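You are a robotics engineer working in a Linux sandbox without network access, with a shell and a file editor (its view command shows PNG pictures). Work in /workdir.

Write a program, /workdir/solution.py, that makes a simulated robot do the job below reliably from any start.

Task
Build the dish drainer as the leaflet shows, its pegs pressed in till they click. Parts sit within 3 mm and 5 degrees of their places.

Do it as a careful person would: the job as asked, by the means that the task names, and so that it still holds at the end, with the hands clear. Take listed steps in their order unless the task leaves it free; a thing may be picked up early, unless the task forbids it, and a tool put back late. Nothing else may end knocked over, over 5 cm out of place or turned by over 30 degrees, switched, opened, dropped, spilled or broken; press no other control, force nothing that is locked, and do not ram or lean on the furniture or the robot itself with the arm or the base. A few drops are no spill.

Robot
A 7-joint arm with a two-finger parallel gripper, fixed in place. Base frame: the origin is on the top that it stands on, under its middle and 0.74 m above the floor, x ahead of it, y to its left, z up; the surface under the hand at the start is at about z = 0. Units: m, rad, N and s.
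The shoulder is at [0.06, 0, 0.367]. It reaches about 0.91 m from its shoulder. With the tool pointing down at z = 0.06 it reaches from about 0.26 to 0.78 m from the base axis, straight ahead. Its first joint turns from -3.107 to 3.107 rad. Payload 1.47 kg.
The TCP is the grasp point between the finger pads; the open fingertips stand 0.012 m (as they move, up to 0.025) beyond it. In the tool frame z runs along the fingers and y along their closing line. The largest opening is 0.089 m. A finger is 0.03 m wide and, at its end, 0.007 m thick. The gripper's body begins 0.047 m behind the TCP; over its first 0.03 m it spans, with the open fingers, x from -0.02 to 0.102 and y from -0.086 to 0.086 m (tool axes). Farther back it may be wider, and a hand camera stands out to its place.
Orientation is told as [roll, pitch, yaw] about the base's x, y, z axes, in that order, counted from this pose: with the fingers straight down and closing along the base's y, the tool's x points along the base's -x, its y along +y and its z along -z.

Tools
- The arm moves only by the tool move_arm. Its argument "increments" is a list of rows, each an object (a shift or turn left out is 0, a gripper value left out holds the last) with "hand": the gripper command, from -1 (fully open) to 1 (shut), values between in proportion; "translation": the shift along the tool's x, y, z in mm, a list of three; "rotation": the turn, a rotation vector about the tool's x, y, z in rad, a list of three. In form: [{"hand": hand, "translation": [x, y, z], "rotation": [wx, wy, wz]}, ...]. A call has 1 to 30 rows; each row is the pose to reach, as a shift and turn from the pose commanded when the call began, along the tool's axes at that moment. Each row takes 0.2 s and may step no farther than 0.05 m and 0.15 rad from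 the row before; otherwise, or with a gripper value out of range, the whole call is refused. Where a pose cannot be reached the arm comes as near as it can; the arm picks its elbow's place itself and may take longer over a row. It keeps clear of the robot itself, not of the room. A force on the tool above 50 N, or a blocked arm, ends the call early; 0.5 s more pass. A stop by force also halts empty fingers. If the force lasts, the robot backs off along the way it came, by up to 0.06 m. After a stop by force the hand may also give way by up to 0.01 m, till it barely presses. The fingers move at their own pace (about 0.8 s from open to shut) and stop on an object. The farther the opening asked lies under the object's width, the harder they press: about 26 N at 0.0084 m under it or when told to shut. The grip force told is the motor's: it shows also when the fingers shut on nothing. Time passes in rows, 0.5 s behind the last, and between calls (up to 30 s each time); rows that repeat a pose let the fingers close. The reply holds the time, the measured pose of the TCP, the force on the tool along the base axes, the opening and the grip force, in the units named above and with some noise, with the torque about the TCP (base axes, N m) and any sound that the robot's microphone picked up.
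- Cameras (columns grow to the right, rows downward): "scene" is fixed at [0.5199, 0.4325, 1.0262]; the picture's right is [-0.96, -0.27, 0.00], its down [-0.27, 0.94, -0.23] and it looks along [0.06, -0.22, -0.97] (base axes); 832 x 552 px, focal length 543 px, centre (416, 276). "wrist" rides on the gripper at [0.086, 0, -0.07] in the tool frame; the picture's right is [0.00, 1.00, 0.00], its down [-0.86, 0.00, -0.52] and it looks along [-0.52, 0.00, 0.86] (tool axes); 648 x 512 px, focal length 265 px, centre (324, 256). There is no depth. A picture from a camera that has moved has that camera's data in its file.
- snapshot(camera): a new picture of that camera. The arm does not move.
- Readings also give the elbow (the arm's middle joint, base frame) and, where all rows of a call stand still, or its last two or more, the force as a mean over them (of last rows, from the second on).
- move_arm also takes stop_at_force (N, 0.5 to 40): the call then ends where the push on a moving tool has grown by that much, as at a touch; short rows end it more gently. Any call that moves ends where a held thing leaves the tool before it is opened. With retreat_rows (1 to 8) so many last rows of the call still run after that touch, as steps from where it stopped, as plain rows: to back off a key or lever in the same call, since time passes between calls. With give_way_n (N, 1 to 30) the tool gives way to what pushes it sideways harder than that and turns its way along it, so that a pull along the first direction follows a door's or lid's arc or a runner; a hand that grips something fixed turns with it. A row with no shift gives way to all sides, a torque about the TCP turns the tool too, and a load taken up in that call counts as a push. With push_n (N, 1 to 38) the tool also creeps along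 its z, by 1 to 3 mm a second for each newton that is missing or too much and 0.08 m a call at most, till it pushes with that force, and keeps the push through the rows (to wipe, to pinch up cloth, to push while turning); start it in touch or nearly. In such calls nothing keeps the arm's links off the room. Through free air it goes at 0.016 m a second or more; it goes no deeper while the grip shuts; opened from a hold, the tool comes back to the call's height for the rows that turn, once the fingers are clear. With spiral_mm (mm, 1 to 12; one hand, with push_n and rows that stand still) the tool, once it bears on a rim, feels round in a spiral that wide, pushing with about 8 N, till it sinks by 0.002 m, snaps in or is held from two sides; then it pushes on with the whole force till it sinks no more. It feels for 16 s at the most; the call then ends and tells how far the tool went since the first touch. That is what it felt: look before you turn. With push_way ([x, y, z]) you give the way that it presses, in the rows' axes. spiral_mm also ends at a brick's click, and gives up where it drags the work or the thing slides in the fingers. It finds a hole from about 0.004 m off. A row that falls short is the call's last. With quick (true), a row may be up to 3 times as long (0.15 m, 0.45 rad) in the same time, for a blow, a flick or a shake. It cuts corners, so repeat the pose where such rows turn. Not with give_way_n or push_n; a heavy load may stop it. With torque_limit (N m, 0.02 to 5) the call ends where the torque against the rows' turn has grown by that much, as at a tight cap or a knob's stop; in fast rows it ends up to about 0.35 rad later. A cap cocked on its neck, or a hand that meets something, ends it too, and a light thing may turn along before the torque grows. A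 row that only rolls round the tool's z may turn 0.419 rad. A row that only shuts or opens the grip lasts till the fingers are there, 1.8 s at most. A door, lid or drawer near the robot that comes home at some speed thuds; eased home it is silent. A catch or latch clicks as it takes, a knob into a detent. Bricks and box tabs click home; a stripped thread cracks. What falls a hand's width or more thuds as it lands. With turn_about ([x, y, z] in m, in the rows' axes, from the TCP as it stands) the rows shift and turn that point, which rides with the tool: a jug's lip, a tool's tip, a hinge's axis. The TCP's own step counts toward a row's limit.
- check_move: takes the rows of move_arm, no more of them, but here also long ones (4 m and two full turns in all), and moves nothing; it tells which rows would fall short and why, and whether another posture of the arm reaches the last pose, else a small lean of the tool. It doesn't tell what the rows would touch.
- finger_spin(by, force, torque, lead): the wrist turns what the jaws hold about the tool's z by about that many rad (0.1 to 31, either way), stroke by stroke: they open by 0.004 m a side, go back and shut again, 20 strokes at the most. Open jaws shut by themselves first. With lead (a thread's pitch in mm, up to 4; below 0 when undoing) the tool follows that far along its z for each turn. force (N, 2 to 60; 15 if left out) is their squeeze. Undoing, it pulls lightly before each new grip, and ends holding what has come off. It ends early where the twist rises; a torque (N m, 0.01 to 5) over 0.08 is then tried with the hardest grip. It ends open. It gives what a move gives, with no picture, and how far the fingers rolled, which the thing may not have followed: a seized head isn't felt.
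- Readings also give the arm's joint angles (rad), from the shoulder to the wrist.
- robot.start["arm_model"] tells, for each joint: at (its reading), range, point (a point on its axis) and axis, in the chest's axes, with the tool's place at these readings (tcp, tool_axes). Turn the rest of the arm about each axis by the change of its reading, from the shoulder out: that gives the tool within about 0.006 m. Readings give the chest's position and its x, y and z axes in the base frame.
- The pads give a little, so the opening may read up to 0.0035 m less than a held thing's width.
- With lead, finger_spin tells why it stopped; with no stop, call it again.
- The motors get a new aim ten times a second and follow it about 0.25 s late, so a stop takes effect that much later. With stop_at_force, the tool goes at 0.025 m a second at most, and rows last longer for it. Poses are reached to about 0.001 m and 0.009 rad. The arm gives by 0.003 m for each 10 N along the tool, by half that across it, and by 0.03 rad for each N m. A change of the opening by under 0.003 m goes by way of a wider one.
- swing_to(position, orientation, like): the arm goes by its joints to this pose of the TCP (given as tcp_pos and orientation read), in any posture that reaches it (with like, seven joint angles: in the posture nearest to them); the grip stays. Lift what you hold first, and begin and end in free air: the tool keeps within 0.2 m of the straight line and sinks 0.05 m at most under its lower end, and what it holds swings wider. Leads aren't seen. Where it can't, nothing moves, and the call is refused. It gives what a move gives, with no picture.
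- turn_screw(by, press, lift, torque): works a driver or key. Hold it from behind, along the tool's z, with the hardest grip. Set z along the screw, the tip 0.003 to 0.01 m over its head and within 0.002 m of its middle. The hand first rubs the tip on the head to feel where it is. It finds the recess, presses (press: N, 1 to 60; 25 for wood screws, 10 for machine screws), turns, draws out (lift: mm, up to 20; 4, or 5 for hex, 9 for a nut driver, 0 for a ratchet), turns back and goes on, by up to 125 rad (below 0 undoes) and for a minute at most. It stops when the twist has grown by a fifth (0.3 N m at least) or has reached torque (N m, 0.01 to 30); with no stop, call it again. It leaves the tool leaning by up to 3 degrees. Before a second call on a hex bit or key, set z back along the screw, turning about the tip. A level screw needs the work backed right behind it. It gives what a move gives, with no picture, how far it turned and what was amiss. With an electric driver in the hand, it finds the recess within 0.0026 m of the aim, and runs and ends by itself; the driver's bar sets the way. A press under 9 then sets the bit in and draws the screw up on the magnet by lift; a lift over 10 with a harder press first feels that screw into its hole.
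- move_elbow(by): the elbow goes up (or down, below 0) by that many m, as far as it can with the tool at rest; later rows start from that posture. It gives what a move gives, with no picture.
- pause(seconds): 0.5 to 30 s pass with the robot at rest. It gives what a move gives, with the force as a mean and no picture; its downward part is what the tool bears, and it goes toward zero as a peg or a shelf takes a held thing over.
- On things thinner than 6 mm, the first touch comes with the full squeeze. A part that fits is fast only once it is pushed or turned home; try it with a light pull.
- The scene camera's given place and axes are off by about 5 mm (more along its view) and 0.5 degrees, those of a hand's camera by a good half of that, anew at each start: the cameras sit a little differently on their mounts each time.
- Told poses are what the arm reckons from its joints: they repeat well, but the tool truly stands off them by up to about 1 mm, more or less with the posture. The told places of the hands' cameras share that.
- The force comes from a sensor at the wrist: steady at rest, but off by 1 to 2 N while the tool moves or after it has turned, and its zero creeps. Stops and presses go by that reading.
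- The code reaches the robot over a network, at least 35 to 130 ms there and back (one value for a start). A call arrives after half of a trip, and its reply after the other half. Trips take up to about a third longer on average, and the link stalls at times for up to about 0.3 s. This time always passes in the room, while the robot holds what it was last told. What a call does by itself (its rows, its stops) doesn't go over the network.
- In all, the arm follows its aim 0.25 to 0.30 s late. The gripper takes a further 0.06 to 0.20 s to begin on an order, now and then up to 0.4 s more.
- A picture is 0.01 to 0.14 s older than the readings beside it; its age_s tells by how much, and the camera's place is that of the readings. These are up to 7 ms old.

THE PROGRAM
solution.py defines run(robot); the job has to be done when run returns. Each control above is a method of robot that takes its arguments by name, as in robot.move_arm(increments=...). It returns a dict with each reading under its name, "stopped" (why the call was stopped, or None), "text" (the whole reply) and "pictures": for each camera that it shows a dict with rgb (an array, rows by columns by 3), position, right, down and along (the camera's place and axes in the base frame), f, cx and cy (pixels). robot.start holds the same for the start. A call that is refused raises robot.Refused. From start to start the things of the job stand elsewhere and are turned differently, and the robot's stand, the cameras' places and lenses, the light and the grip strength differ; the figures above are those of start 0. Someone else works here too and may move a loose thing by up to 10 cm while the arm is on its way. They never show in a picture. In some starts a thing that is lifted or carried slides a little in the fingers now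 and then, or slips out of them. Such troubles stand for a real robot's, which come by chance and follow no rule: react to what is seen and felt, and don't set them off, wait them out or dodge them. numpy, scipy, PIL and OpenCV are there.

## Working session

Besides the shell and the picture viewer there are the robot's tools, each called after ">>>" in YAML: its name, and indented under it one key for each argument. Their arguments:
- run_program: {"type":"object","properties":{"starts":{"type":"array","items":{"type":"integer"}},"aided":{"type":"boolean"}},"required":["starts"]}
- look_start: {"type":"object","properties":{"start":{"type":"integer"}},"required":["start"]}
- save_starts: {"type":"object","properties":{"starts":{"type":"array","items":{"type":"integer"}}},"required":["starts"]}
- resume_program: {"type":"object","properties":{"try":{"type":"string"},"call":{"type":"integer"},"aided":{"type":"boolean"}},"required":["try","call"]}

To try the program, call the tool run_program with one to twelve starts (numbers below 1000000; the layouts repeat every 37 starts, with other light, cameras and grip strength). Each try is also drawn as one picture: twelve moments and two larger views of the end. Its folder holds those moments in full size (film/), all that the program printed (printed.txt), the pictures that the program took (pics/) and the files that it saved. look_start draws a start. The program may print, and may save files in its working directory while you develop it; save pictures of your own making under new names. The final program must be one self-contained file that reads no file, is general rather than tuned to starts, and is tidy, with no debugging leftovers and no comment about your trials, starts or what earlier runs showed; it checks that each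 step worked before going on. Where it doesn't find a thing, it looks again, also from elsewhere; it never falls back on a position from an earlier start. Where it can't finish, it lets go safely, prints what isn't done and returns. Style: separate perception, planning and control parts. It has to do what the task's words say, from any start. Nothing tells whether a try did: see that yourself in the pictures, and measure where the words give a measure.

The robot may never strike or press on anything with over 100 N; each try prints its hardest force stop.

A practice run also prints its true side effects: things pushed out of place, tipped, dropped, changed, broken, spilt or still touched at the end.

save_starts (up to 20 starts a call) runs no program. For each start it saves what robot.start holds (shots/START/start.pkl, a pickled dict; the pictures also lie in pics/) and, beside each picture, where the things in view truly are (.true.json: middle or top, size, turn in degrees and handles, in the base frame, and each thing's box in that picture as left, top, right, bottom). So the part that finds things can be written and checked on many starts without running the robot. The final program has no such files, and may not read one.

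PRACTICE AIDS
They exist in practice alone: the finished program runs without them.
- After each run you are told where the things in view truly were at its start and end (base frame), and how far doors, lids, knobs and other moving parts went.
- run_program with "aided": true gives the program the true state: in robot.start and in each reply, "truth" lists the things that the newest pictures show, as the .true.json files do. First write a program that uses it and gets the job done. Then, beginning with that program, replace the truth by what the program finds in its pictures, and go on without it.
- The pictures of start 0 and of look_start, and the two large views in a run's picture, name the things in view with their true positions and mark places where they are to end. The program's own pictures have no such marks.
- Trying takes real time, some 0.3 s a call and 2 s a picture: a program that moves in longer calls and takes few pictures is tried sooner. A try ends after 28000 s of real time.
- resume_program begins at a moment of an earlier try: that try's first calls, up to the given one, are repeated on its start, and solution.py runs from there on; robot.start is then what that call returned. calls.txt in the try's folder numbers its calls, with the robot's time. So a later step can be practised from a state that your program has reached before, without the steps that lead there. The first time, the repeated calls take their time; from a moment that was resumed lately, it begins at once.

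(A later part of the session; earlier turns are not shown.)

```bash
cd /workdir; cat src/40_plan*
```

```text
# ======================================================================================
# Planning
# ======================================================================================


def tool_pose(position, yaw, lean=0 * Z):
    """The tool turned about the vertical by yaw, then leaned by a level rotation vector."""
    return frame(position, turn(lean) @ turn(Z * yaw) @ FINGERS_DOWN)


def backed_off(pose, distance):
    return shifted(pose, -distance * pose[:3, 2])


class Kinematics:
    """The arm's joints, to tell which tool poses it reaches at ease with its elbow up."""

    ELBOW_RANGE = (0.62, 3.0)
    LIMIT_MARGIN = 0.25

    def __init__(self, start):
        model, chest = start["arm_model"], frame(start["chest position"], np.array(start["chest axes"]).T)
        self.at = np.array(model["at"])
        self.low, self.high = np.array(model["range"]).T + np.array([[1], [-1]]) * self.LIMIT_MARGIN
        self.low[3], self.high[3] = self.ELBOW_RANGE
        self.points = apply(chest, model["point"])
        self.axes = unit(np.array(model["axis"]) @ chest[:3, :3].T)
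        self.tool = chest @ frame(model["tcp"], Rotation.from_matrix(np.array(model["tool_axes"]).T).as_matrix())
        self.shoulder = self.points[1]

    def forward(self, joints):
        rotation, origin = np.tile(np.eye(3), (len(joints), 1, 1)), np.zeros((len(joints), 3))
        points, axes = [], []
        for point, axis, angles in zip(self.points, self.axes, (joints - self.at).T):
            points.append(rotation @ point + origin)
            axes.append(rotation @ axis)
            rotation = rotation @ turn(np.outer(angles, axis))
            origin = points[-1] - rotation @ point
        return rotation @ self.tool[:3, 3] + origin, rotation @ self.tool[:3, :3], np.stack(points, 1), np.stack(axes, 1)

    def heading(self, position):
        return math.atan2(position[1] - self.shoulder[1], position[0] - self.shoulder[0])

    def yaw_and_lean(self, pose):
        """Splits a tool pose's rotation; the yaw runs over the last joint's range without a jump."""
        lean, heading = turn_between(-Z, pose[:3, 2]), self.heading(pose[:3, 3])
        level = lean.T @ pose[:3, :3] @ FINGERS_DOWN
        return heading + (math.atan2(level[1, 0], level[0, 0]) - heading) % (2 * math.pi), rotvec_of(lean)

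    def solve(self, poses, like=None):
        """Joint angles for tool poses, with the elbow up or like given ones, and whether each is reached."""
        poses = np.array(poses)
        headings = np.array([self.heading(pose[:3, 3]) for pose in poses])
        joints = np.tile([0, 0.3, 0, 1.9, 0, 0.9, math.pi], (len(poses), 1))
        joints[:, 0] = headings
        joints[:, 6] += headings - [self.yaw_and_lean(pose)[0] for pose in poses]
        if like is not None:
            joints[:] = like
        for _ in range(30):
            place, rotation, points, axes = self.forward(joints)
            error = np.hstack([poses[:, :3, 3] - place, 0.3 * rotvec_of(poses[:, :3, :3] @ rotation.transpose(0, 2, 1))])
            reached = np.linalg.norm(error, axis=1) < 0.7 * MM
            if reached.all():
                break
            slopes = np.concatenate([np.cross(axes, place[:, None] - points), 0.3 * axes], axis=2)
            eager = slopes * np.array([1, 1, 0.3, 1, 1, 1, 1])[:, None]
            change = (eager @ np.linalg.solve(slopes.transpose(0, 2, 1) @ eager + 1e-4 * np.eye(6), error[..., None]))[..., 0]
            change /= np.maximum(1, np.abs(change).max(axis=1, keepdims=True) / 0.4)
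            joints = np.clip(joints + change, self.low, self.high)
        return joints, reached

    def swing(self, start, like, end):
        """The tool's poses while the joints go evenly from those at start to those at end."""
        joints = np.linspace(self.solve([start], like)[0][0], self.solve([end])[0][0], 40)
        return [frame(*pose) for pose in zip(*self.forward(joints)[:2])]

    def between(self, start, end, step, angle):
        """Poses from start (left out) to end, no farther apart than a step and an angle."""
        (yaw_a, lean_a), (yaw_b, lean_b) = self.yaw_and_lean(start), self.yaw_and_lean(end)
        shift = end[:3, 3] - start[:3, 3]
        swing = abs(yaw_b - yaw_a) + np.linalg.norm(lean_b - lean_a)
        count = max(1, math.ceil(max(np.linalg.norm(shift) / step, swing / angle)))
        return [tool_pose(start[:3, 3] + s * shift, yaw_a + s * (yaw_b - yaw_a), lean_a + s * (lean_b - lean_a))
                for s in np.arange(1, count + 1) / count]

    def along(self, corners):
        return [pose for a, b in zip(corners, corners[1:]) for pose in self.between(a, b, 0.012, 0.045)]

    def within_reach(self, pose):
        """The pose, moved level towards or away from the shoulder if the arm needs that."""
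        outward = unit((pose[:3, 3] - self.shoulder) * [1, 1, 0])
        options = [shifted(pose, outward * 0.01 * k) for k in sorted(range(-15, 16), key=abs)]
        return options[int(np.argmax(self.solve(options)[1]))]


class Grasp:
    """A way to hold a part: the tool's pose in the part's frame, once the pads have squared it up.

    depth is how far the fingertips pass into the part's outline; cant is the angle by which the
    pads may be askew as they close, where the arm can't reach the square pose; room and release
    are the gaps beside the pads before and after; a grasp that skims needs the fingertips right
    down on what the part lies on.
    """

    def __init__(self, tip, approach, closing, width, depth, cost, cant=0.0, room=8 * MM, release=6 * MM, skims=False):
        axes = np.column_stack([np.cross(closing, approach), closing, approach])
        self.hold = frame(tip - approach * fingertip_reach(width), axes)
        self.entry = turned(self.hold, turn(axes[:, 0] * cant), tip - approach * depth) @ frame(Y * depth * math.tan(cant) / 2)
        self.width, self.depth, self.cost, self.cant, self.skims = width, depth, cost, cant, skims
        self.first_touch = width * math.cos(cant) + depth * math.sin(abs(cant))
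        self.opening = min(FULL_OPENING, width / math.cos(cant) + depth * math.tan(abs(cant)) + 2 * room)
        self.release = min(FULL_OPENING, width + 2 * release)


def signed(*values):
    return sorted({sign * value for value in values for sign in (-1, 1)})


def rail_grasps():
    """Grasps across a rail's width from above or below, and shallow ones across its height."""
    for x, pitch, depth, cant, room, side in itertools.product(
            signed(0, 17, 34, 51), signed(0, 15, 30), (22, 16, 11), signed(0, 7, 13, 19), (8, 4), (-1, 1)):
        approach = turn(Y * pitch * DEG) @ -Z
        tip = np.array([x, 0, 28 - depth + 12 * abs(approach[0])]) * MM
        cost = abs(x) / 40 + (22 - depth) / 8 + abs(cant) / 8 + (8 - room) / 5
        yield Grasp(tip, approach, side * Y, 22 * MM, depth * MM, cost, cant * DEG, room * MM)
    for x, cant, room, side in itertools.product(signed(0, 17, 51), signed(0, 7, 13), (8, 4), (-1, 1)):
        cost, options = 3 + abs(x) / 20 + abs(cant) / 5 + (8 - room) / 5, (cant * DEG, room * MM, 2 * MM)
        yield Grasp(np.array([x, 0, 10]) * MM, Z, side * Y, 22 * MM, 10 * MM, cost, *options)
        for way, depth in itertools.product((-1, 1), (9, 7)):
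            yield Grasp(np.array([x, way * (depth - 11), 14]) * MM, way * Y, side * Z, 28 * MM, depth * MM, cost - depth / 5, *options)


def fin_grasps():
    """Grasps on a fin's faces from all round its rim, and on its edges for when it lies flat."""
    rim = FIN.skin[FIN.skin[:, 0] > 0]
    cants = signed(0, 4, 8, 12, 16, 20, 23, 26, 29, 32, 36, 42, 48, 54, 58, 62)
    for y, pitch, cant, side in itertools.product(signed(0, 15, 30), signed(0, 25, 45, 65), cants, (-1, 1)):
        approach, middle = turn(X * pitch * DEG) @ -Z, np.array([0, y, 35]) * MM
        ahead = (rim - middle) @ approach
        edge = ahead[np.abs((rim - middle) @ np.cross(X, approach)) < 4 * MM].min()
        for depth in (30, 24, 15) if abs(cant) < 9 else (24, 15):
            cost = abs(y) / 12 + (30 - depth) / 6 + abs(cant) / 5 + max(0, abs(cant) - 45) / 3
            yield Grasp(middle + approach * (edge + depth * MM), approach, side * X, 6 * MM, depth * MM, cost, cant * DEG, 5.5 * MM)
    for y, pitch, way, below, side in itertools.product(signed(0, 14), signed(0, 15, 30), (-1, 1), (-1.3, 4), (-1, 1)):
        approach = turn(Z * pitch * DEG) @ (way * X)
        across = np.cross(Z, approach) * np.sign(np.cross(Z, approach)[0] * way)
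        corner = np.array([way * (3 + below), y, 30.75]) * MM
        tip = corner - 16 * MM * across if pitch else corner
        depth = (6 + below) * MM / math.cos(pitch * DEG)
        yield Grasp(tip, approach, side * Z, 77.5 * MM, depth, 2 + abs(y) / 20 + abs(pitch) / 10 - below / 8, skims=below < 0)


def round_grasps(width, holds, room):
    """Grasps across a round part: each hold is a height on its axis, an overshoot and a cost."""
    for (height, overshoot, cost), pitch, spin, side in itertools.product(
            holds, (0, 12, 22, 32, 45, 60, 75), range(0, 360, 15), (-1, 1)):
        if pitch or side > 0:
            closing = turn(Z * spin * DEG) @ Y
            approach = turn(closing * pitch * DEG) @ -Z
            tip = Z * height * MM + approach * overshoot * MM
            yield Grasp(tip, approach, side * closing, width, (overshoot + 22) * MM, cost, room=room, skims=overshoot < 0)


GRASPS = {RAIL: list(rail_grasps()), FIN: list(fin_grasps()),
          POT: list(round_grasps(58 * MM, [(74, 22, 0), (82, 18, 0.4), (58, 18, 0.6), (58, 10, 1.2)], 12 * MM)),
          PEG: list(round_grasps(15.6 * MM, [(82, 22, 0), (82, 12, 0.7), (82, 3, 1.4), (82, -2, 2), (82, -7, 2.5)], 8 * MM))}


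def gap(boxes, pose, points, far=0.03):
    """The least distance of the points from boxes at a pose, up to far."""
    local = apply(inverse(pose), points)
    local = local[((local > boxes[:, 0].min(axis=0) - far) & (local < boxes[:, 1].max(axis=0) + far)).all(axis=1)]
    return min(far, box_distance(boxes, local).min()) if len(local) else far


@functools.lru_cache(maxsize=200)
def hand_shape(opening):
    """The boxes of the fingers, those of the rest of the hand, and the corners of them all."""
    fingers, body = np.array(finger_boxes(opening)), np.array(HOUSING + WRIST)
    return fingers, body, box_corners([*fingers, *body])


def hand_gap(pose, opening, points, far):
    fingers, body, _ = hand_shape(opening)
    return min(gap(fingers, pose, points, far), gap(body, pose, points, far + 2 * MM) - 2 * MM)


def hand_bottom(pose, opening):
    return (hand_shape(opening)[2] @ pose[2, :3]).min() + pose[2, 3]


def lean_cost(upward):
    """What it costs to lean the tool, from the upward part of its z."""
    return (math.acos(np.clip(-upward, -1, 1)) / (22 * DEG)) ** 1.5


def tipping_path(fin, grasp, tool):
    """Tool poses that bring the lower pad to a lying fin's near edge and swing that up round the far one."""
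    square = fin.pose @ grasp.hold
    upward, inward = tool[:3, 1] * np.sign(tool[2, 1]), square[:3, 2]
    normal = square[:3, 1] * np.sign(square[:3, 1] @ upward)
    edge = apply(square, Z * (fingertip_reach(grasp.width) - grasp.depth)) - normal * grasp.width / 2
    length = ((fin.skin() - edge) @ inward).max() - 8 * MM
    touch = upward * ((edge - tool[:3, 3]) @ upward + grasp.opening / 2)
    shifts = [touch + length * (inward * (1 - math.cos(a)) + normal * math.sin(a)) for a in np.arange(0, abs(grasp.cant), 3 * DEG)]
    off_middle = (edge + length * inward - tool[:3, 3]) @ upward
    return [shifted(tool, shift) for shift in shifts if shift @ upward < off_middle + 3 * MM and normal[2] > 0.3]


class Plan:
    """A part, the grasp to take it with, and the seat and turn in which to leave it."""

    def __init__(self, part, grasp, seat, goal):
        self.part, self.grasp, self.seat, self.goal = part, grasp, seat, goal


class Drag:
    """A part, and the tool's poses while the shut fingertips press on it and draw it along."""

    def __init__(self, part, poses):
        self.part, self.poses = part, poses


class Planner:
    """Chooses grasps and paths that the arm reaches and that touch nothing."""

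    HOVER = 18 * MM
    TRAVEL_GAP = 14 * MM
    WORK_GAP = 2 * MM
    LEAST_DOWNWARD = 0.2

    def __init__(self, kinematics, scene):
        self.kinematics, self.scene = kinematics, scene
        self.shunned = []

    def strain(self, pose):
        """What a tool pose costs: for its lean, for the last joint's turn from its middle, and for
        reaching behind the board, where the leaflet leans."""
        spin = abs(self.kinematics.yaw_and_lean(pose)[0] - self.kinematics.heading(pose[:3, 3]) - math.pi)
        corners = apply(inverse(self.scene.base.pose) @ pose, hand_shape(FULL_OPENING / 2)[2])
        behind = max(0, (-0.135 - 0.7 * corners[:, 2] - corners[:, 1]).max())
        return lean_cost(pose[2, 2]) + 0.1 * spin + 2 * max(0, spin - 2.2) + behind / 0.008

    def workable(self, options, points, floor, own=None, batch=40):
        """Of (cost, tool pose, grasp, opening) options, yields the clear and reachable ones, cheapest first."""
        options = [(cost, pose, grasp, opening) for cost, pose, grasp, opening in options
                   if min(hand_bottom(pose, grasp.width), hand_bottom(pose, opening)) > floor + 0.8 * MM]
        options.sort(key=lambda option: option[0])
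        for first in range(0, len(options), batch):
            clear = []
            for cost, pose, grasp, opening in options[first:first + batch]:
                hover = backed_off(pose, grasp.depth + self.HOVER)
                room = hand_gap(pose, opening, points, 0.012)
                if room > self.WORK_GAP and hand_gap(hover, opening, points, 0.012) > self.WORK_GAP \
                        and (own is None or gap(np.array(HOUSING), pose, own, 0.01) > 6 * MM):
                    clear.append((cost + (0.012 - room) / 0.008, pose, grasp, [pose, hover, shifted(pose, 0.035 * Z)]))
            if clear:
                reached = self.kinematics.solve([pose for option in clear for pose in option[3]])[1].reshape(-1, 3).all(axis=1)
                yield from (option[:3] for option in sorted(itertools.compress(clear, reached), key=lambda option: option[0]))

    def near(self, place, part):
        points = self.scene.obstacles(part)
        return points[np.linalg.norm(points - place, axis=1) < 0.38]

    def takings(self, part, grasps):
        """Of (cost, grasp) pairs, yields the workable ways to take a part.

        Pads that are far askew may push the part away, so they aren't used at the rim of the arm's reach.
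        """
        most_askew = 40 * DEG if np.linalg.norm(part.middle[:2]) > 0.85 else math.pi
        options = []
        for cost, grasp in grasps:
            tool = part.pose @ grasp.entry
            if -tool[2, 2] > self.LEAST_DOWNWARD and abs(grasp.cant) < most_askew:
                shun = sum(1.5 for other in self.shunned if np.abs(other - tool).max() < 0.02)
                options.append((cost + self.strain(tool) + shun, tool, grasp, grasp.opening))
        floor = min(self.scene.level, part.skin()[:, 2].min())
        return self.workable(options, self.near(part.middle, part), floor, part.skin())

    def can_take(self, plan):
        return any(self.takings(plan.part, [(0, plan.grasp)]))

    def pick_and_place(self, part, seat):
        """The cheapest plan to take a part to a seat with one grasp, or None."""
        if part.shape.symmetry == ROUND:
            axis = part.pose[:3, 2]
            facing = turn(Z * math.atan2(axis[1], axis[0])) if axis[2] < 0.998 else np.eye(3)
            part.pose = nearest_twin(part.shape, part.pose, frame(rotation=turn_between(Z, axis) @ facing))
        spins = range(0, 360, 360 // part.shape.symmetry if part.shape.symmetry != ROUND else 15)
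        goals = np.array([self.scene.seat_pose(seat) @ frame(rotation=turn(Z * spin * DEG)) for spin in spins])
        upward = {grasp: (goals[:, 2, :3] @ grasp.hold[:3, 2]).min() for grasp in GRASPS[part.shape]}
        grasps = [(grasp.cost + lean_cost(up), grasp) for grasp, up in upward.items() if -up > self.LEAST_DOWNWARD]
        there, found = self.near(goals[0, :3, 3], part), []
        for cost, _, grasp in itertools.islice(self.takings(part, grasps), 150):
            if found and (len(found) > 5 or cost > min(option[0] for option in found)):
                break
            options = [(self.strain(tool), tool, grasp, grasp.release) for tool in goals @ grasp.hold
                       if -tool[2, 2] > self.LEAST_DOWNWARD]
            for more, tool, _ in itertools.islice(self.workable(options, there, self.scene.level - 1 * MM), 1):
                found.append((cost + more - lean_cost(upward[grasp]), Plan(part, grasp, seat, tool @ inverse(grasp.hold))))
        return min(found, key=lambda option: option[0])[1] if found else None

    def is_free(self, pose, part):
        """Whether no other loose part lies where this one is to go."""
        placed = Body(part.shape, pose)
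        loose = [other for shape in STEPS for other in self.scene.loose_parts(shape) if other is not part]
        return all(placed.distance(other.skin()).min() > 1 * MM for other in loose)

    def place_to_put_back(self, part, grasp, hold, origin):
        """Where a held part came from, or else an empty holder that the hand gets to; None if there is none."""
        for pose in [origin] + [holder.pose for holder in self.scene.holders if holder.shape is HOLDERS.get(part.shape)]:
            options = [(0, pose @ hold, grasp, grasp.release)]
            if self.is_free(pose, part) and any(self.workable(options, self.near(pose[:3, 3], part), self.scene.table)):
                return pose
        return None

    def way_to_open_ground(self, part, spacing=10 * MM):
        """The shortest chain of level shifts that slides a part to where there is room round it and it is in easy reach."""
        points, raised = self.near(part.middle, part), shifted(part.pose, 5 * MM * Z)
        points = points[points[:, 2] > part.skin()[:, 2].min() + 4 * MM]
        tightest = min(4 * MM, max(0.5 * MM, gap(part.shape.boxes, raised, points) - 3 * MM))
        queue, seen = [(0, [(0, 0)])], set()
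        while queue and queue[0][0] < 30:
            length, way = heapq.heappop(queue)
            if way[-1] in seen:
                continue
            seen.add(way[-1])
            shifts = np.column_stack([way, np.zeros(len(way))]) * spacing
            room = gap(part.shape.boxes, shifted(raised, shifts[-1]), points)
            if room > 26 * MM and 0.3 < np.linalg.norm((part.middle + shifts[-1])[:2]) < 0.75:
                return shifts
            for x, y in itertools.product((-1, 0, 1), repeat=2) if room > tightest else ():
                heapq.heappush(queue, (length + math.hypot(x, y), way + [(way[-1][0] + x, way[-1][1] + y)]))
        return []

    def drag(self, part):
        """A way to draw a rail or a lying fin a stretch towards open ground by pressing on its top, or None."""
        flat_top = part.shape is RAIL or part.shape is FIN and abs(part.pose[2, 0]) > 0.75
        shifts = self.way_to_open_ground(part)[:8] if flat_top else []
        if len(shifts) < 2:
            return None
        skin, points, options = part.skin(), self.near(part.middle, part), []
        outward = unit((part.middle - self.kinematics.shoulder) * [1, 1, 0])
        for inward, yaw, lean in itertools.product((0, 0.02) if part.shape is FIN else (0,), range(90, 271, 45), range(-10, 61, 10)):
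            spot = part.middle - inward * outward
            spot[2] = skin[np.linalg.norm((skin - spot)[:, :2], axis=1) < 12 * MM, 2].max()
            tool = backed_off(tool_pose(spot, yaw * DEG, np.cross(outward, Z) * lean * DEG), fingertip_reach(0))
            tool = shifted(tool, (spot[2] - hand_bottom(tool, 0)) * Z)
            options.append((self.strain(tool) + inward / 0.02, [shifted(tool, shift) for shift in shifts]))
        for _, poses in sorted(options, key=lambda option: option[0]):
            hovers = [shifted(pose, 0.03 * Z) for pose in (poses[0], poses[-1])]
            if all(hand_gap(pose, 0, points, 0.01) > self.WORK_GAP for pose in poses) and self.kinematics.solve(poses + hovers)[1].all():
                return Drag(part, poses)
        return None

    def next_plan(self, shape):
        """Takes the handiest loose part to the open seat farthest from it, or else to a stopover, or else drags it."""
        scene = self.scene
        parts = sorted(scene.loose_parts(shape), key=lambda part: np.linalg.norm(part.middle - scene.base.middle))
        for part in parts:
            seats = sorted(scene.open_seats(shape), key=lambda seat: -np.linalg.norm(scene.seat_pose(seat)[:3, 3] - part.middle))
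            seats += itertools.takewhile(lambda stop: not scene.sits_in(part, stop, 12 * MM, 12 * DEG), scene.stopovers(shape))
            for tried, seat in enumerate(seat for seat in seats if self.is_free(scene.seat_pose(seat), part)):
                if tried == 1 and not any(self.takings(part, [(grasp.cost, grasp) for grasp in GRASPS[shape]])):
                    break
                plan = self.pick_and_place(part, seat)
                if plan:
                    return plan
        for plan in filter(None, map(self.drag, parts)):
            return plan
        raise Trouble(f"no loose {shape.name} can be taken" if parts else f"a {shape.name} can't be found")

    def _clearance_test(self, start, goal, room):
        """Tells whether there is room enough at a pose; near the ends of a path, no more is asked than there is at them."""
        ends = [(pose[:3, 3], room(pose)) for pose in (start, goal)]
        return lambda pose: room(pose) > min(self.TRAVEL_GAP, *(at_end - 1.5 * MM + 0.15 * np.linalg.norm((pose[:3, 3] - end)[:2])
                                                                for end, at_end in ends))

    def swing_route(self, start, joints, goal, opening):
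        """The lowest two poses over start and goal between which the empty hand can swing by the joints."""
        kinematics, points = self.kinematics, self.scene.obstacles()
        clear = self._clearance_test(start, goal, lambda pose: min(hand_gap(pose, opening, points, 0.02),
                                                                   hand_bottom(pose, opening) - self.scene.level))
        for height in np.arange(max(start[2, 3], goal[2, 3]), 0.42, 0.012):
            first, last = (kinematics.within_reach(shifted(pose, (height - pose[2, 3]) * Z)) for pose in (start, goal))
            if all(map(clear, kinematics.along([start, first]) + kinematics.along([last, goal]))):
                path = kinematics.swing(first, joints, last)
                if all(map(clear, path)) and kinematics.solve(path[::3] + [last])[1].all():
                    return first, last
        raise Trouble("no clear path for the hand")

    def carry_route(self, start, goal, opening, part, hold):
        """Poses from over start to over goal that keep the hand and the part in it low, rising only where they must."""
        points, grip = self.scene.obstacles(part), inverse(hold)

        def room(pose):
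            lowest = min(apply(pose @ grip, part.shape.skin)[:, 2].min(), hand_bottom(pose, opening))
            return min(hand_gap(pose, opening, points, 0.02), gap(part.shape.boxes, pose @ grip, points, 0.02), lowest - self.scene.level)

        clear = self._clearance_test(start, goal, room)
        midway = tool_pose((*self.scene.base.middle[:2], goal[2, 3]), math.pi)
        for corners in ([start, goal], [start, midway, goal]):
            track = [start] + self.kinematics.along(corners)
            needs = np.array([next((lift for lift in np.arange(0, 0.3, 0.004) if clear(shifted(pose, lift * Z))), 0.3) for pose in track])
            apart = np.abs(np.arange(len(track))[:, None] - np.arange(len(track)))
            lifts = (needs - 0.008 * np.maximum(apart - 1, 0)).max(axis=1)
            poses = [shifted(pose, lift * Z) for pose, lift in zip(track, lifts)]
            if self.kinematics.solve(poses[1:])[1].all():
                return poses[:-1:2] + poses[-1:]
        raise Trouble(f"no clear path for the {part.shape.name}")
```

```bash
cd /workdir; cat src/80_job*
```

```text
class Observer:
    """Takes the camera to where it sees the work, and keeps the scene up to date."""

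    SAFE_HEIGHT = 0.38
    FIRST_LOOKS = [(0.58, 0.05), (0.45, 0.25), (0.45, -0.2), (0.42, 0.0), (0.68, 0.2), (0.66, -0.2)]
    # Viewpoints: the tool's offset from the base in m, its yaw, and its lean about x and y in degrees.
    SURVEY = [((0.22, 0.02, 0.19), 180, (0, -14)), ((0.21, 0.03, 0.17), 90, (0, -8)), ((0.0, -0.01, 0.17), 90, (-26, 0)),
              ((-0.17, 0.02, 0.22), 90, (0, 0)), ((-0.19, 0.03, 0.22), 180, (0, 0)), ((-0.17, 0.11, 0.22), 270, (0, 0)),
              ((0.02, 0.05, 0.17), 270, (26, 0)), ((0.02, 0.0, 0.18), 180, (0, 0))]
    WIDER_SURVEY = [((0.2, 0.14, 0.2), 180, (0, -10)), ((0.18, 0.16, 0.2), 270, (0, -6)), ((-0.03, 0.2, 0.2), 180, (0, 0)),
                    ((-0.22, 0.22, 0.22), 200, (0, 0)), ((-0.2, -0.06, 0.3), 160, (0, 0)), ((0.18, -0.05, 0.28), 120, (0, -8))]
    INSPECTION = [((-0.04, 0.06, 0.17), 270, (0, 0)), ((0.06, 0.02, 0.17), 180, (0, 0)), ((0.05, 0.0, 0.17), 90, (0, 0))]

    def __init__(self, arm, scene, planner):
        self.arm, self.scene, self.planner = arm, scene, planner
        self.calibrated = False

    def look(self):
        return self.arm.look(self.scene.mount)

    def go_to(self, goal):
        """Takes the empty hand to a pose."""
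        arm = self.arm
        over_start, over_goal = self.planner.swing_route(arm.aim, arm.reply["joint angles"], goal, arm.widest)
        if np.abs(over_start - arm.aim).max() > 2 * MM or arm.orders_pending:
            arm.move(over_start)
        arm.swing(over_goal)
        if np.abs(over_goal - goal).max() > 2 * MM:
            arm.move(goal)

    def look_from(self, viewpoints):
        views = []
        self.arm.set_opening(FULL_OPENING)
        for offset, yaw, lean in viewpoints:
            pose = tool_pose(self.scene.base.middle + offset, yaw * DEG, np.array([*lean, 0]) * DEG)
            self.go_to(self.planner.kinematics.within_reach(pose))
            views.append(self.look())
        return views

    def find_base(self):
        """Looks down from high above till the base shows."""
        arm, within_reach = self.arm, self.planner.kinematics.within_reach
        arm.move(shifted(arm.aim, max(0, self.SAFE_HEIGHT - arm.aim[2, 3]) * Z))
        for place in self.FIRST_LOOKS:
            arm.swing(within_reach(tool_pose((*place, self.SAFE_HEIGHT - 0.04), math.pi)))
            view = self.look()
            self.scene.base = self.scene.search_base([view])
            if self.scene.base:
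                return view
        raise Trouble("the base can't be found")

    def follow_board(self, views, held=None):
        if not self.scene.follow_board(views, held):
            raise Trouble("the base can't be made out")

    def survey(self):
        """Finds the base and all parts, with more pictures from further out if some are missing."""
        scene = self.scene
        if self.calibrated:
            views = self.look_from(self.SURVEY)
            self.follow_board(views)
        else:
            views = [self.find_base()] + self.look_from(self.SURVEY)
            self.calibrated = scene.calibrate(views)
            if not self.calibrated:
                raise Trouble("the base can't be measured")
        scene.find_parts(views, scene.recheck(views, Scene.CLEAR))
        if any(map(scene.missing, STEPS)):
            scene.find_parts(views + self.look_from(self.WIDER_SURVEY))
        scene.note_holders()

    def inspect(self):
        views = self.look_from(self.INSPECTION)
        self.follow_board(views)
        self.scene.recheck(views, Scene.LIKELY)

    def check_seated(self, part, seat):
        """Looks at a part that was just let go, from beside it."""
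        arm, scene = self.arm, self.scene
        aside = arm.aim[:3, 1] * [0.05, 0.05, 0] * np.sign(arm.aim[0, 1] + arm.aim[1, 1])
        self.go_to(self.planner.kinematics.within_reach(shifted(arm.aim, aside + 0.015 * Z)))
        views = [self.look()]
        self.follow_board(views)
        score = refit(part, views, scene.others(part), freedom((0.7, 0.7, 2.5), 1.2), scene.random)
        reversed_fits = any(likeness(rival, views, scene.others(part)) > score for rival in reversals(part))
        if score < Scene.LIKELY or reversed_fits or not scene.sits_in(part, seat):
            raise Trouble(f"the {part.shape.name} doesn't look seated")

    def check_before_taking(self, part):
        scene, before = self.scene, Body(part.shape, part.pose)
        score = refit(part, [self.look()], scene.others(part), freedom((2, 2, 0.7), (0.7, 0.7, 1.5)), scene.random)
        part.pose = nearest_twin(part.shape, part.pose, before.pose)
        if score < (Scene.LIKELY if np.linalg.norm(part.middle - before.middle) < 5 * MM else Scene.CLEAR):
            raise Trouble(f"the {part.shape.name} is not where it was")

    def check_in_hand(self):
        """Finds how the held part has slid or turned between the pads, and where the base now is."""
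        arm, scene, part = self.arm, self.scene, self.arm.part
        view = self.look()
        refit_held(part, view, scene.others(part), scene.random)
        arm.note_grip()
        self.follow_board([view], part)


class Handler:
    """Takes a part, carries it and puts it in."""

    LIFT = 28 * MM

    def __init__(self, arm, scene, planner, observer):
        self.arm, self.scene, self.planner, self.observer = arm, scene, planner, observer
        self.origin = None

    def line_up(self, plan):
        """Hovers over the part and looks at it from there; tells whether the plan still holds."""
        self.arm.set_opening(plan.grasp.opening)
        self.observer.go_to(backed_off(plan.part.pose @ plan.grasp.entry, plan.grasp.depth + Planner.HOVER))
        self.observer.check_before_taking(plan.part)
        return self.planner.can_take(plan)

    def reach_in(self, part, grasp):
        """Brings the open fingers round the part; where they meet the ground, leaves them room to close."""
        arm, target = self.arm, part.pose @ grasp.entry
        arm.move(backed_off(target, grasp.depth + 6 * MM), step=0.01)
        free = arm.feel(target[:3, 3] - arm.pose[:3, 3], 8)
        if np.linalg.norm(target[:3, 3] - arm.pose[:3, 3]) > 3.5 * MM:
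            raise Trouble(f"the fingers were held up on their way to the {part.shape.name}")
        sinking = (fingertip_reach(grasp.width) - fingertip_reach(grasp.opening)) * -target[2, 2]
        if grasp.skims and free:
            arm.feel(-(sinking + 3.5 * MM) * Z, 4)
        if grasp.skims or not free:
            arm.move(shifted(arm.aim, (sinking + 0.5 * MM) * Z))

    def tip_up(self, fin, grasp):
        """Raises the near edge of a lying fin on the lower finger, till the pads can square it up."""
        poses = tipping_path(fin, grasp, self.arm.aim)
        if poses and not self.arm.feel_along(poses, 6):
            raise Trouble("the fin can't be tipped up")

    def ease_out(self, fin, grasp, hold):
        """Askew pads would wedge a fin in its slot, so they pinch lightly and tighten as it comes free; tells whether it did."""
        arm, eased = self.arm, 9 * MM
        arm.close(fin, grasp, hold, max(grasp.first_touch - 3.2 * MM, grasp.width + 0.5 * MM))
        if not arm.feel(eased * Z, 8, slack=eased):
            return False
        arm.set_opening(grasp.width - 2.7 * MM)
        return arm.feel((self.LIFT - eased) * Z, 12)

    def take(self, part, grasp):
        """Grips the part and lifts it clear."""
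        arm, target = self.arm, part.pose @ grasp.entry
        self.origin = part.pose
        self.planner.shunned.append(target)
        self.reach_in(part, grasp)
        off = inverse(target) @ arm.pose
        hold = grasp.hold @ frame(off[:3, 3] * [1, 0, 1], turn(rotvec_of(off[:3, :3]) * Y))
        askew = part.shape is FIN and abs(grasp.cant) > 6 * DEG
        if askew and part.pose[2, 2] > 0.99:
            lifted = self.ease_out(part, grasp, hold)
        else:
            if askew:
                self.tip_up(part, grasp)
            arm.close(part, grasp, hold)
            lifted = arm.feel(self.LIFT * Z, 12)
        if not lifted:
            arm.relax()
            arm.open(grasp.opening)
            raise Trouble(f"the {part.shape.name} is stuck")
        arm.set_opening(0)
        self.planner.shunned.pop()

    def carry(self, pose):
        """Takes the held part to a pose."""
        arm, tool = self.arm, pose @ self.arm.hold
        route = self.planner.carry_route(arm.aim, tool, arm.opening, arm.part, arm.hold)
        arm.follow(arm.line(arm.aim, route[0], 0.02) + route[1:] + arm.line(route[-1], tool, 0.02))

    def drag(self, plan):
        """Presses on a part with the shut fingertips and draws it along."""
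        arm, before = self.arm, plan.part.middle
        arm.set_opening(0)
        self.observer.go_to(shifted(plan.poses[0], 0.03 * Z))
        self.observer.check_before_taking(plan.part)
        arm.settle(shifted(plan.poses[0], plan.part.middle - before + 0.012 * Z))
        if arm.feel(-0.02 * Z, 3):
            raise Trouble(f"the fingertips didn't meet the {plan.part.shape.name}")
        arm.draw_along([shifted(arm.aim, pose[:3, 3] - plan.poses[0][:3, 3]) for pose in plan.poses], 4)
        arm.move(shifted(arm.aim, 0.03 * Z), step=0.015)
        plan.part.pose = shifted(plan.part.pose, (arm.pose[:3, 3] - plan.poses[0][:3, 3]) * [1, 1, 0])

    def over_seat(self, plan, height):
        return shifted(nearest_twin(plan.part.shape, self.scene.seat_pose(plan.seat), plan.goal), height * Z)

    def height(self, plan):
        return plan.part.pose[2, 3] - self.over_seat(plan, 0)[2, 3]

    def push(self, plan, beyond, force):
        """Pushes the held part down. The arm gives sideways under load, which must not tilt a peg."""
        miss = (self.over_seat(plan, 0) @ self.arm.hold - self.arm.pose)[:3, 3] * [1, 1, 0]
        upright = np.clip(1.4 * miss, -2.5 * MM, 2.5 * MM) if plan.part.shape is PEG else 0
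        self.arm.feel(upright - (self.height(plan) + beyond) * Z, force)

    def insert(self, plan, search):
        """Lines the held part up over its seat and feels it in; tells whether it went in."""
        arm, entry = self.arm, plan.seat.entry
        self.carry(self.over_seat(plan, entry + 17 * MM))
        self.observer.check_in_hand()
        arm.settle(self.over_seat(plan, max(self.height(plan), entry + 4 * MM)) @ arm.hold)
        arm.clicked = False
        if self.height(plan) > 1.5 * MM:
            arm.feel(-(self.height(plan) + 1 * MM) * Z, 8)
        if self.height(plan) > 1.5 * MM:
            self.push(plan, 1 * MM, 13)
        if search and self.height(plan) > entry - 5 * MM:
            arm.feel_round(10, 3.5 * MM)
        if self.height(plan) > entry - 5 * MM:
            return False
        if plan.part.shape is PEG and not arm.clicked:
            self.push(plan, 5 * MM, 20)
        return True

    def put_in(self, plan):
        for attempt in range(4):
            if self.insert(plan, search=attempt > 0):
                return
            self.arm.feel((plan.seat.entry + 8 * MM - self.height(plan)) * Z, 20)
        raise Trouble(f"the {plan.part.shape.name} doesn't go in")

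    def set_down(self, pose):
        """Lowers the held part to a pose, till it touches."""
        self.carry(shifted(pose, 0.028 * Z))
        self.arm.feel(-0.032 * Z, 4)

    def let_go(self):
        arm, grasp = self.arm, self.arm.grasp
        if arm.reply["ft_force"][2] > 4:
            arm.move(shifted(arm.pose, 0.5 * MM * Z))
        arm.open(grasp.release)
        arm.move(backed_off(arm.aim, grasp.depth + Planner.HOVER), step=0.015)

    def press_home(self, peg, seat):
        """Presses on a peg's cap with the shut fingertips till it clicks."""
        arm = self.arm
        top = apply(self.scene.seat_pose(seat), Z * (PEG.bounds[0, 1, 2] + fingertip_reach(0)))
        touch = tool_pose(top, math.pi)
        arm.set_opening(0)
        self.observer.go_to(shifted(touch, 0.03 * Z))
        arm.settle(shifted(touch, 0.014 * Z))
        arm.feel(-0.024 * Z, 24)
        arm.move(shifted(touch, 0.04 * Z), step=0.02)
        peg.pose = self.scene.seat_pose(seat)

    def carry_out(self, plan):
        """Takes the part to its seat or stopover and lets it go there."""
        self.take(plan.part, plan.grasp)
        if plan.seat.entry:
            self.put_in(plan)
        else:
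            self.set_down(self.over_seat(plan, 0))
        self.let_go()
        plan.part.pose = self.over_seat(plan, 0)
        if plan.part.shape is PEG and plan.seat in SEATS and not self.arm.clicked:
            self.press_home(plan.part, plan.seat)

    def put_back(self):
        """Sets the held part down where it came from, or failing that where it is."""
        arm = self.arm
        place = self.planner.place_to_put_back(arm.part, arm.grasp, arm.hold, self.origin)
        with contextlib.suppress(Trouble):
            if place is not None:
                return self.set_down(place)
        if arm.part:
            arm.feel(-max(arm.part.skin()[:, 2].min() - self.scene.table, MM) * Z, 4)

    def back_away(self):
        """Puts a held part back and draws the open hand clear."""
        arm = self.arm
        if arm.part:
            self.put_back()
        arm.open(min(FULL_OPENING, max(arm.opening + 10 * MM, arm.grasp.release if arm.grasp else 0)))
        arm.feel(-0.045 * arm.aim[:3, 2], 20)


class Builder:
    """Goes through the steps of the leaflet, and looks afresh whenever something goes amiss."""

    PATIENCE = 12

    def __init__(self, robot):
        kinematics = Kinematics(robot.start)
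        self.arm, self.scene = Arm(robot, kinematics), Scene()
        self.planner = Planner(kinematics, self.scene)
        self.observer = Observer(self.arm, self.scene, self.planner)
        self.handler = Handler(self.arm, self.scene, self.planner, self.observer)

    def left_to_do(self):
        """How many of each part are not yet seated, in the leaflet's order. Rails that bear fins are in place."""
        left = {shape: len(self.scene.open_seats(shape)) for shape in STEPS} if self.scene.base else dict(STEPS)
        if left[FIN] < STEPS[FIN]:
            left[RAIL] = 0
        return {shape: count for shape, count in left.items() if count}

    def seat_one(self, shape):
        """Seats one more part, or takes it a stage nearer to that."""
        scene = self.scene
        if shape is PEG:
            for peg, seat in itertools.product(scene.loose_parts(PEG), scene.open_seats(PEG)):
                if scene.sits_in(peg, seat, 9 * MM):
                    self.handler.press_home(peg, seat)
                    return self.observer.check_seated(peg, seat)
        for _ in range(3):
            plan = self.planner.next_plan(shape)
            if isinstance(plan, Drag):
                self.handler.drag(plan)
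                return self.observer.survey()
            if self.handler.line_up(plan):
                break
        else:
            raise Trouble(f"no grip on the {shape.name} stays within reach")
        self.handler.carry_out(plan)
        if plan.seat in SEATS:
            self.observer.check_seated(plan.part, plan.seat)
        else:
            self.observer.survey()

    def build(self):
        """Works till the drainer stands and has been looked over, or till it makes no more headway."""
        fewest, idle, surveyed = math.inf, 0, False
        while idle < self.PATIENCE:
            try:
                if not surveyed:
                    self.observer.survey()
                    surveyed = True
                if self.left_to_do():
                    self.seat_one(next(iter(self.left_to_do())))
                if not self.left_to_do():
                    self.observer.inspect()
                    if not self.left_to_do():
                        return
                    surveyed = False
            except Trouble as trouble:
                print(f"Looking again: {trouble}.")
                surveyed = False
                with contextlib.suppress(Trouble):
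                    self.handler.back_away()
            left = sum(self.left_to_do().values())
            fewest, idle = min(fewest, left), 0 if left < fewest else idle + 1


def run(robot):
    builder = Builder(robot)
    builder.build()
    left = builder.left_to_do()
    if left:
        print("Not done, still to be seated: " + ", ".join(f"{count} x {shape.name}" for shape, count in left.items()) + ".")
    else:
        print("The drainer is built.")
```

```bash
cd /workdir/runs; cat ../dev/f.sh; . ../dev/f.sh; f 020_start67 20 48 260; ls 020_start67; ls 020_start67/pics | head -40
```

```text
f () 
{ 
    awk -v a=$2 -v b=$3 '{c=substr($2,2)+0} c>=a&&c<=b' $1/log.txt | sed 's/cpu *[0-9]* *\(\. \)\?//; s/stop_at_force/sf/; s/move_/m/' | cut -c1-${4:-200}
}
 26.6 c20 m 2  [0.5479, 0.0825, 0.1951] F [-0.2, -0.1, 0.1] w 0.0888 0.2 q3 0.052 lag [-0.1, -0.6, 0.1]
 27.6 c22 m 1  [0.5479, 0.0826, 0.2055] F [0.0, 0.0, -0.3] w 0.0888 0.0 q3 0.049 lag [-0.1, -0.5, 0.5]
 30.7 c23 swing 0  [0.5489, 0.0329, 0.2054] F [0.0, 0.0, 0.4] w 0.0888 0.0 q3 -0.054 lag [0.9, -0.2, 0.4]
 30.7 c24 CALIB True [530.0, 30.2, 22.2] [0.0, 0.0, -0.0] mount [1.7, -0.9, 2.5] [0.3, 0.2, -0.2]
 30.7 c24 FOUND e0 {}
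 30.7 c24 peg 0.78 [314.0, 182.0, 53.0] err [0.1, 0.3, -1.3] tilt 0.1/0
 30.7 c24 peg 0.78 [256.0, 182.0, 53.0] err [-0.1, 0.4, -0.9] tilt 0.8/0
 30.7 c24 peg 0.74 [372.0, 183.0, 53.0] err [0.0, 0.5, -1.1] tilt 0.5/0
 30.7 c24 peg 0.73 [198.0, 182.0, 54.0] err [0.1, 0.3, -0.4] tilt 0.9/0
 30.7 c24 peg 0.71 [430.0, 182.0, 53.0] err [0.5, 0.2, -1.4] tilt 0.3/0
 30.7 c24 pot 0.85 [198.0, 5.0, 55.0] err [-0.3, 0.2, -0.6] tilt 0.7/0
 30.7 c24 fin 0.81 [734.0, 45.0, 47.0] err [0.2, -0.0, -0.8] tilt 0.2/0
 30.7 c24 fin 0.81 [768.0, 45.0, 47.0] err [0.3, -0.0, -0.8] tilt 0.1/0
 30.7 c24 fin 0.81 [802.0, 45.0, 48.0] err [0.3, -0.2, -0.4] tilt 0.3/0
 30.7 c24 fin 0.84 [836.0, 45.0, 48.0] err [-0.1, -0.1, 0.4] tilt 0.4/0
 30.7 c24 fin 0.85 [870.0, 45.0, 48.0] err [-0.2, 0.1, 0.1] tilt 0.3/0
 30.7 c24 rail 0.78 [330.0, 30.0, 22.0] err [-0.0, 0.4, -0.4] tilt 0.3/0
 30.7 c24 rail 0.78 [272.0, 30.0, 22.0] err [0.0, 0.5, -0.2] tilt 0.6/0
 30.7 c24 PLAN e1 rail [330.0, 30.0, 22.0] hold [0.0, 0.0, 31.0] depth 22 cant 0 open 38 pick (270, [-0.0, 0.0]) place (180, [0.0, 0.0]) 
 49.3 c25 m 1  [0.5488, 0.033, 0.2053] F [-0.2, -0.1, 0.4] w 0.0379 0.0 q3 -0.054 lag [0.8, -0.1, 0.3]
 51.8 c26 swing 0  [0.3307, 0.0302, 0.205] F [0.1, 0.2, 0.2] w 0.0379 0.2 q3 -0.002 lag [0.4, -0.3, -0.0]
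 53.3 c27 m 4  [0.3305, 0.0301, 0.079] F [0.6, -0.1, 0.5] w 0.0379 0.1 q3 -0.012 lag [0.2, -0.4, 0.4]
 53.3 c28 REFIT e2 check_before_taking rail 0.81 d [-0.3, -0.7, -0.9] [-0.2, -0.1, 0.0] err [-0.3, -0.2, -1.2] tilt 0.1/0
 54.6 c29 m 2  [0.3302, 0.0299, 0.0657] F [-0.3, -0.1, 0.4] w 0.0379 0.0 q3 -0.005 lag [0.4, 0.2, -0.0]
 56.4 c30 m 6 {'sf': 8} [0.3299, 0.0299, 0.0377] F [0.0, 0.6, -0.3] w 0.0379 0.0 q3 0.003 lag [0.6, 0.3, -0.0]
 58.0 c31 m 1  [0.3299, 0.0301, 0.0377] F [-0.4, 1.4, 1.5] w 0.0221 27.7 q3 0.003 lag [0.6, 0.5, -0.0]
 59.8 c32 m 6 {'sf': 12} [0.3297, 0.0295, 0.0663] F [0.3, -0.2, -1.0] w 0.0221 28.2 q3 0.0 lag [0.4, -0.1, 0.6]
 64.7 c33 m 20  [0.565, -0.0362, 0.0809] F [-10.4, 4.8, 2.8] w 0.0223 27.6 q3 -0.267 lag [-5.1, 4.6, -1.3]
 65.5 c34 m 1  [0.5651, -0.0362, 0.0808] F [-9.5, 4.9, 2.4] w 0.0223 27.9 q3 -0.267 lag [-5.0, 4.6, -1.4]
 66.3 c35 m 1  [0.5652, -0.0362, 0.0807] F [-8.9, 5.0, 2.3] w 0.0223 27.9 q3 -0.267 lag [-4.9, 4.6, -1.5]
 66.3 c36 HELD e3 rail 0.78 d [-1.9, 1.3, -19.0] err [-0.1, 0.2, -0.3] tilt 4.9/6
 66.3 c36 REFIT e4 refitted base 0.64 d [4.9, -5.6, 0.0] [0.0, 0.0, 1.5] err [-0.2, 0.6, -1.9] tilt 0.0/0
 66.3 c36 BOARD True [4.9, -5.6, 0.0] err [-0.2, 0.6, -1.9] tilt 0.0/0
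 67.7 c37 m 1  [0.5746, -0.0412, 0.0866] F [-5.9, 3.7, 1.3] w 0.0228 28.1 q3 -0.311 lag [-2.5, 3.0, -1.7]
 68.5 c38 m 1  [0.5744, -0.0414, 0.0863] F [-6.1, 4.0, 0.6] w 0.0228 27.9 q3 -0.311 lag [-2.7, 2.8, -2.0]
 69.3 c39 m 1  [0.5744, -0.0423, 0.0864] F [-10.8, 5.9, 3.4] w 0.0228 27.9 q3 -0.305 lag [-5.5, 4.8, -1.9]
 70.1 c40 m 1  [0.5747, -0.0422, 0.0861] F [-9.3, 6.1, 2.5] w 0.0228 28.4 q3 -0.305 lag [-5.2, 4.9, -2.2]
 70.1 c40 PRINT Looking again: the arm fell short of its aim.
 71.3 c41 m 8 {'sf': 4} [0.5807, -0.0405, 0.0839] F [0.5, 1.3, -0.8] w 0.0223 27.7 q3 -0.291 stopped in row 3: FORCE lag [0.0, 0.0, 0.0]
 72.5 c42 m 1  [0.5802, -0.0413, 0.0839] F [0.1, -0.6, -0.1] w 0.0336 0.0 q3 -0.297 lag [-0.5, -0.8, 0.0]
 74.9 c43 m 9 {'sf': 20} [0.5794, -0.039, 0.1286] F [-0.2, 0.5, 0.1] w 0.0336 0.1 q3 -0.337 lag [0.4, -0.4, -0.2]
 76.8 c44 m 3  [0.5796, -0.0385, 0.2115] F [0.1, 0.7, 0.0] w 0.0883 0.0 q3 -0.386 lag [0.6, 0.1, -0.6]
 79.1 c45 swing 0  [0.7548, 0.045, 0.2123] F [0.1, 0.4, 0.1] w 0.0883 0.1 q3 -0.005 lag [-0.0, 0.4, 0.2]
 79.1 c46 TRUTH elsewhere cutlery pot [0.206, 0.0, 0.056] -180.0 0
 79.1 c46 TRUTH elsewhere cup peg [0.322, 0.177, 0.054] -180.0 0
 79.1 c46 TRUTH elsewhere cup peg [0.264, 0.177, 0.054] -180.0 0
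 79.1 c46 TRUTH elsewhere cup peg [0.206, 0.177, 0.054] -180.0 0
 81.8 c47 swing 0  [0.7441, 0.0543, 0.2123] F [0.0, 0.4, -0.7] w 0.0883 0.1 q3 -0.028 lag [-0.7, -0.3, 0.2]
 82.7 c48 m 1  [0.745, 0.0543, 0.1927] F [0.1, 0.5, -0.4] w 0.0888 0.1 q3 -0.03 lag [0.2, -0.3, 0.6]
calls.txt
dump.pkl
film
film.png
log.txt
pics
printed.txt
raw.bin
solution.py
000_scene.json
000_scene.png
000_wrist.json
000_wrist.png
003_wrist.json
003_wrist.png
007_wrist.json
007_wrist.png
011_wrist.json
011_wrist.png
013_wrist.json
013_wrist.png
016_wrist.json
016_wrist.png
019_wrist.json
019_wrist.png
021_wrist.json
021_wrist.png
025_wrist.json
025_wrist.png
029_wrist.json
029_wrist.png
034_wrist.json
034_wrist.png
045_wrist.json
045_wrist.png
057_wrist.json
057_wrist.png
061_wrist.json
061_wrist.png
063_wrist.json
063_wrist.png
067_wrist.json
067_wrist.png
069_wrist.json
069_wrist.png
072_wrist.json
072_wrist.png
075_wrist.json
075_wrist.png
```

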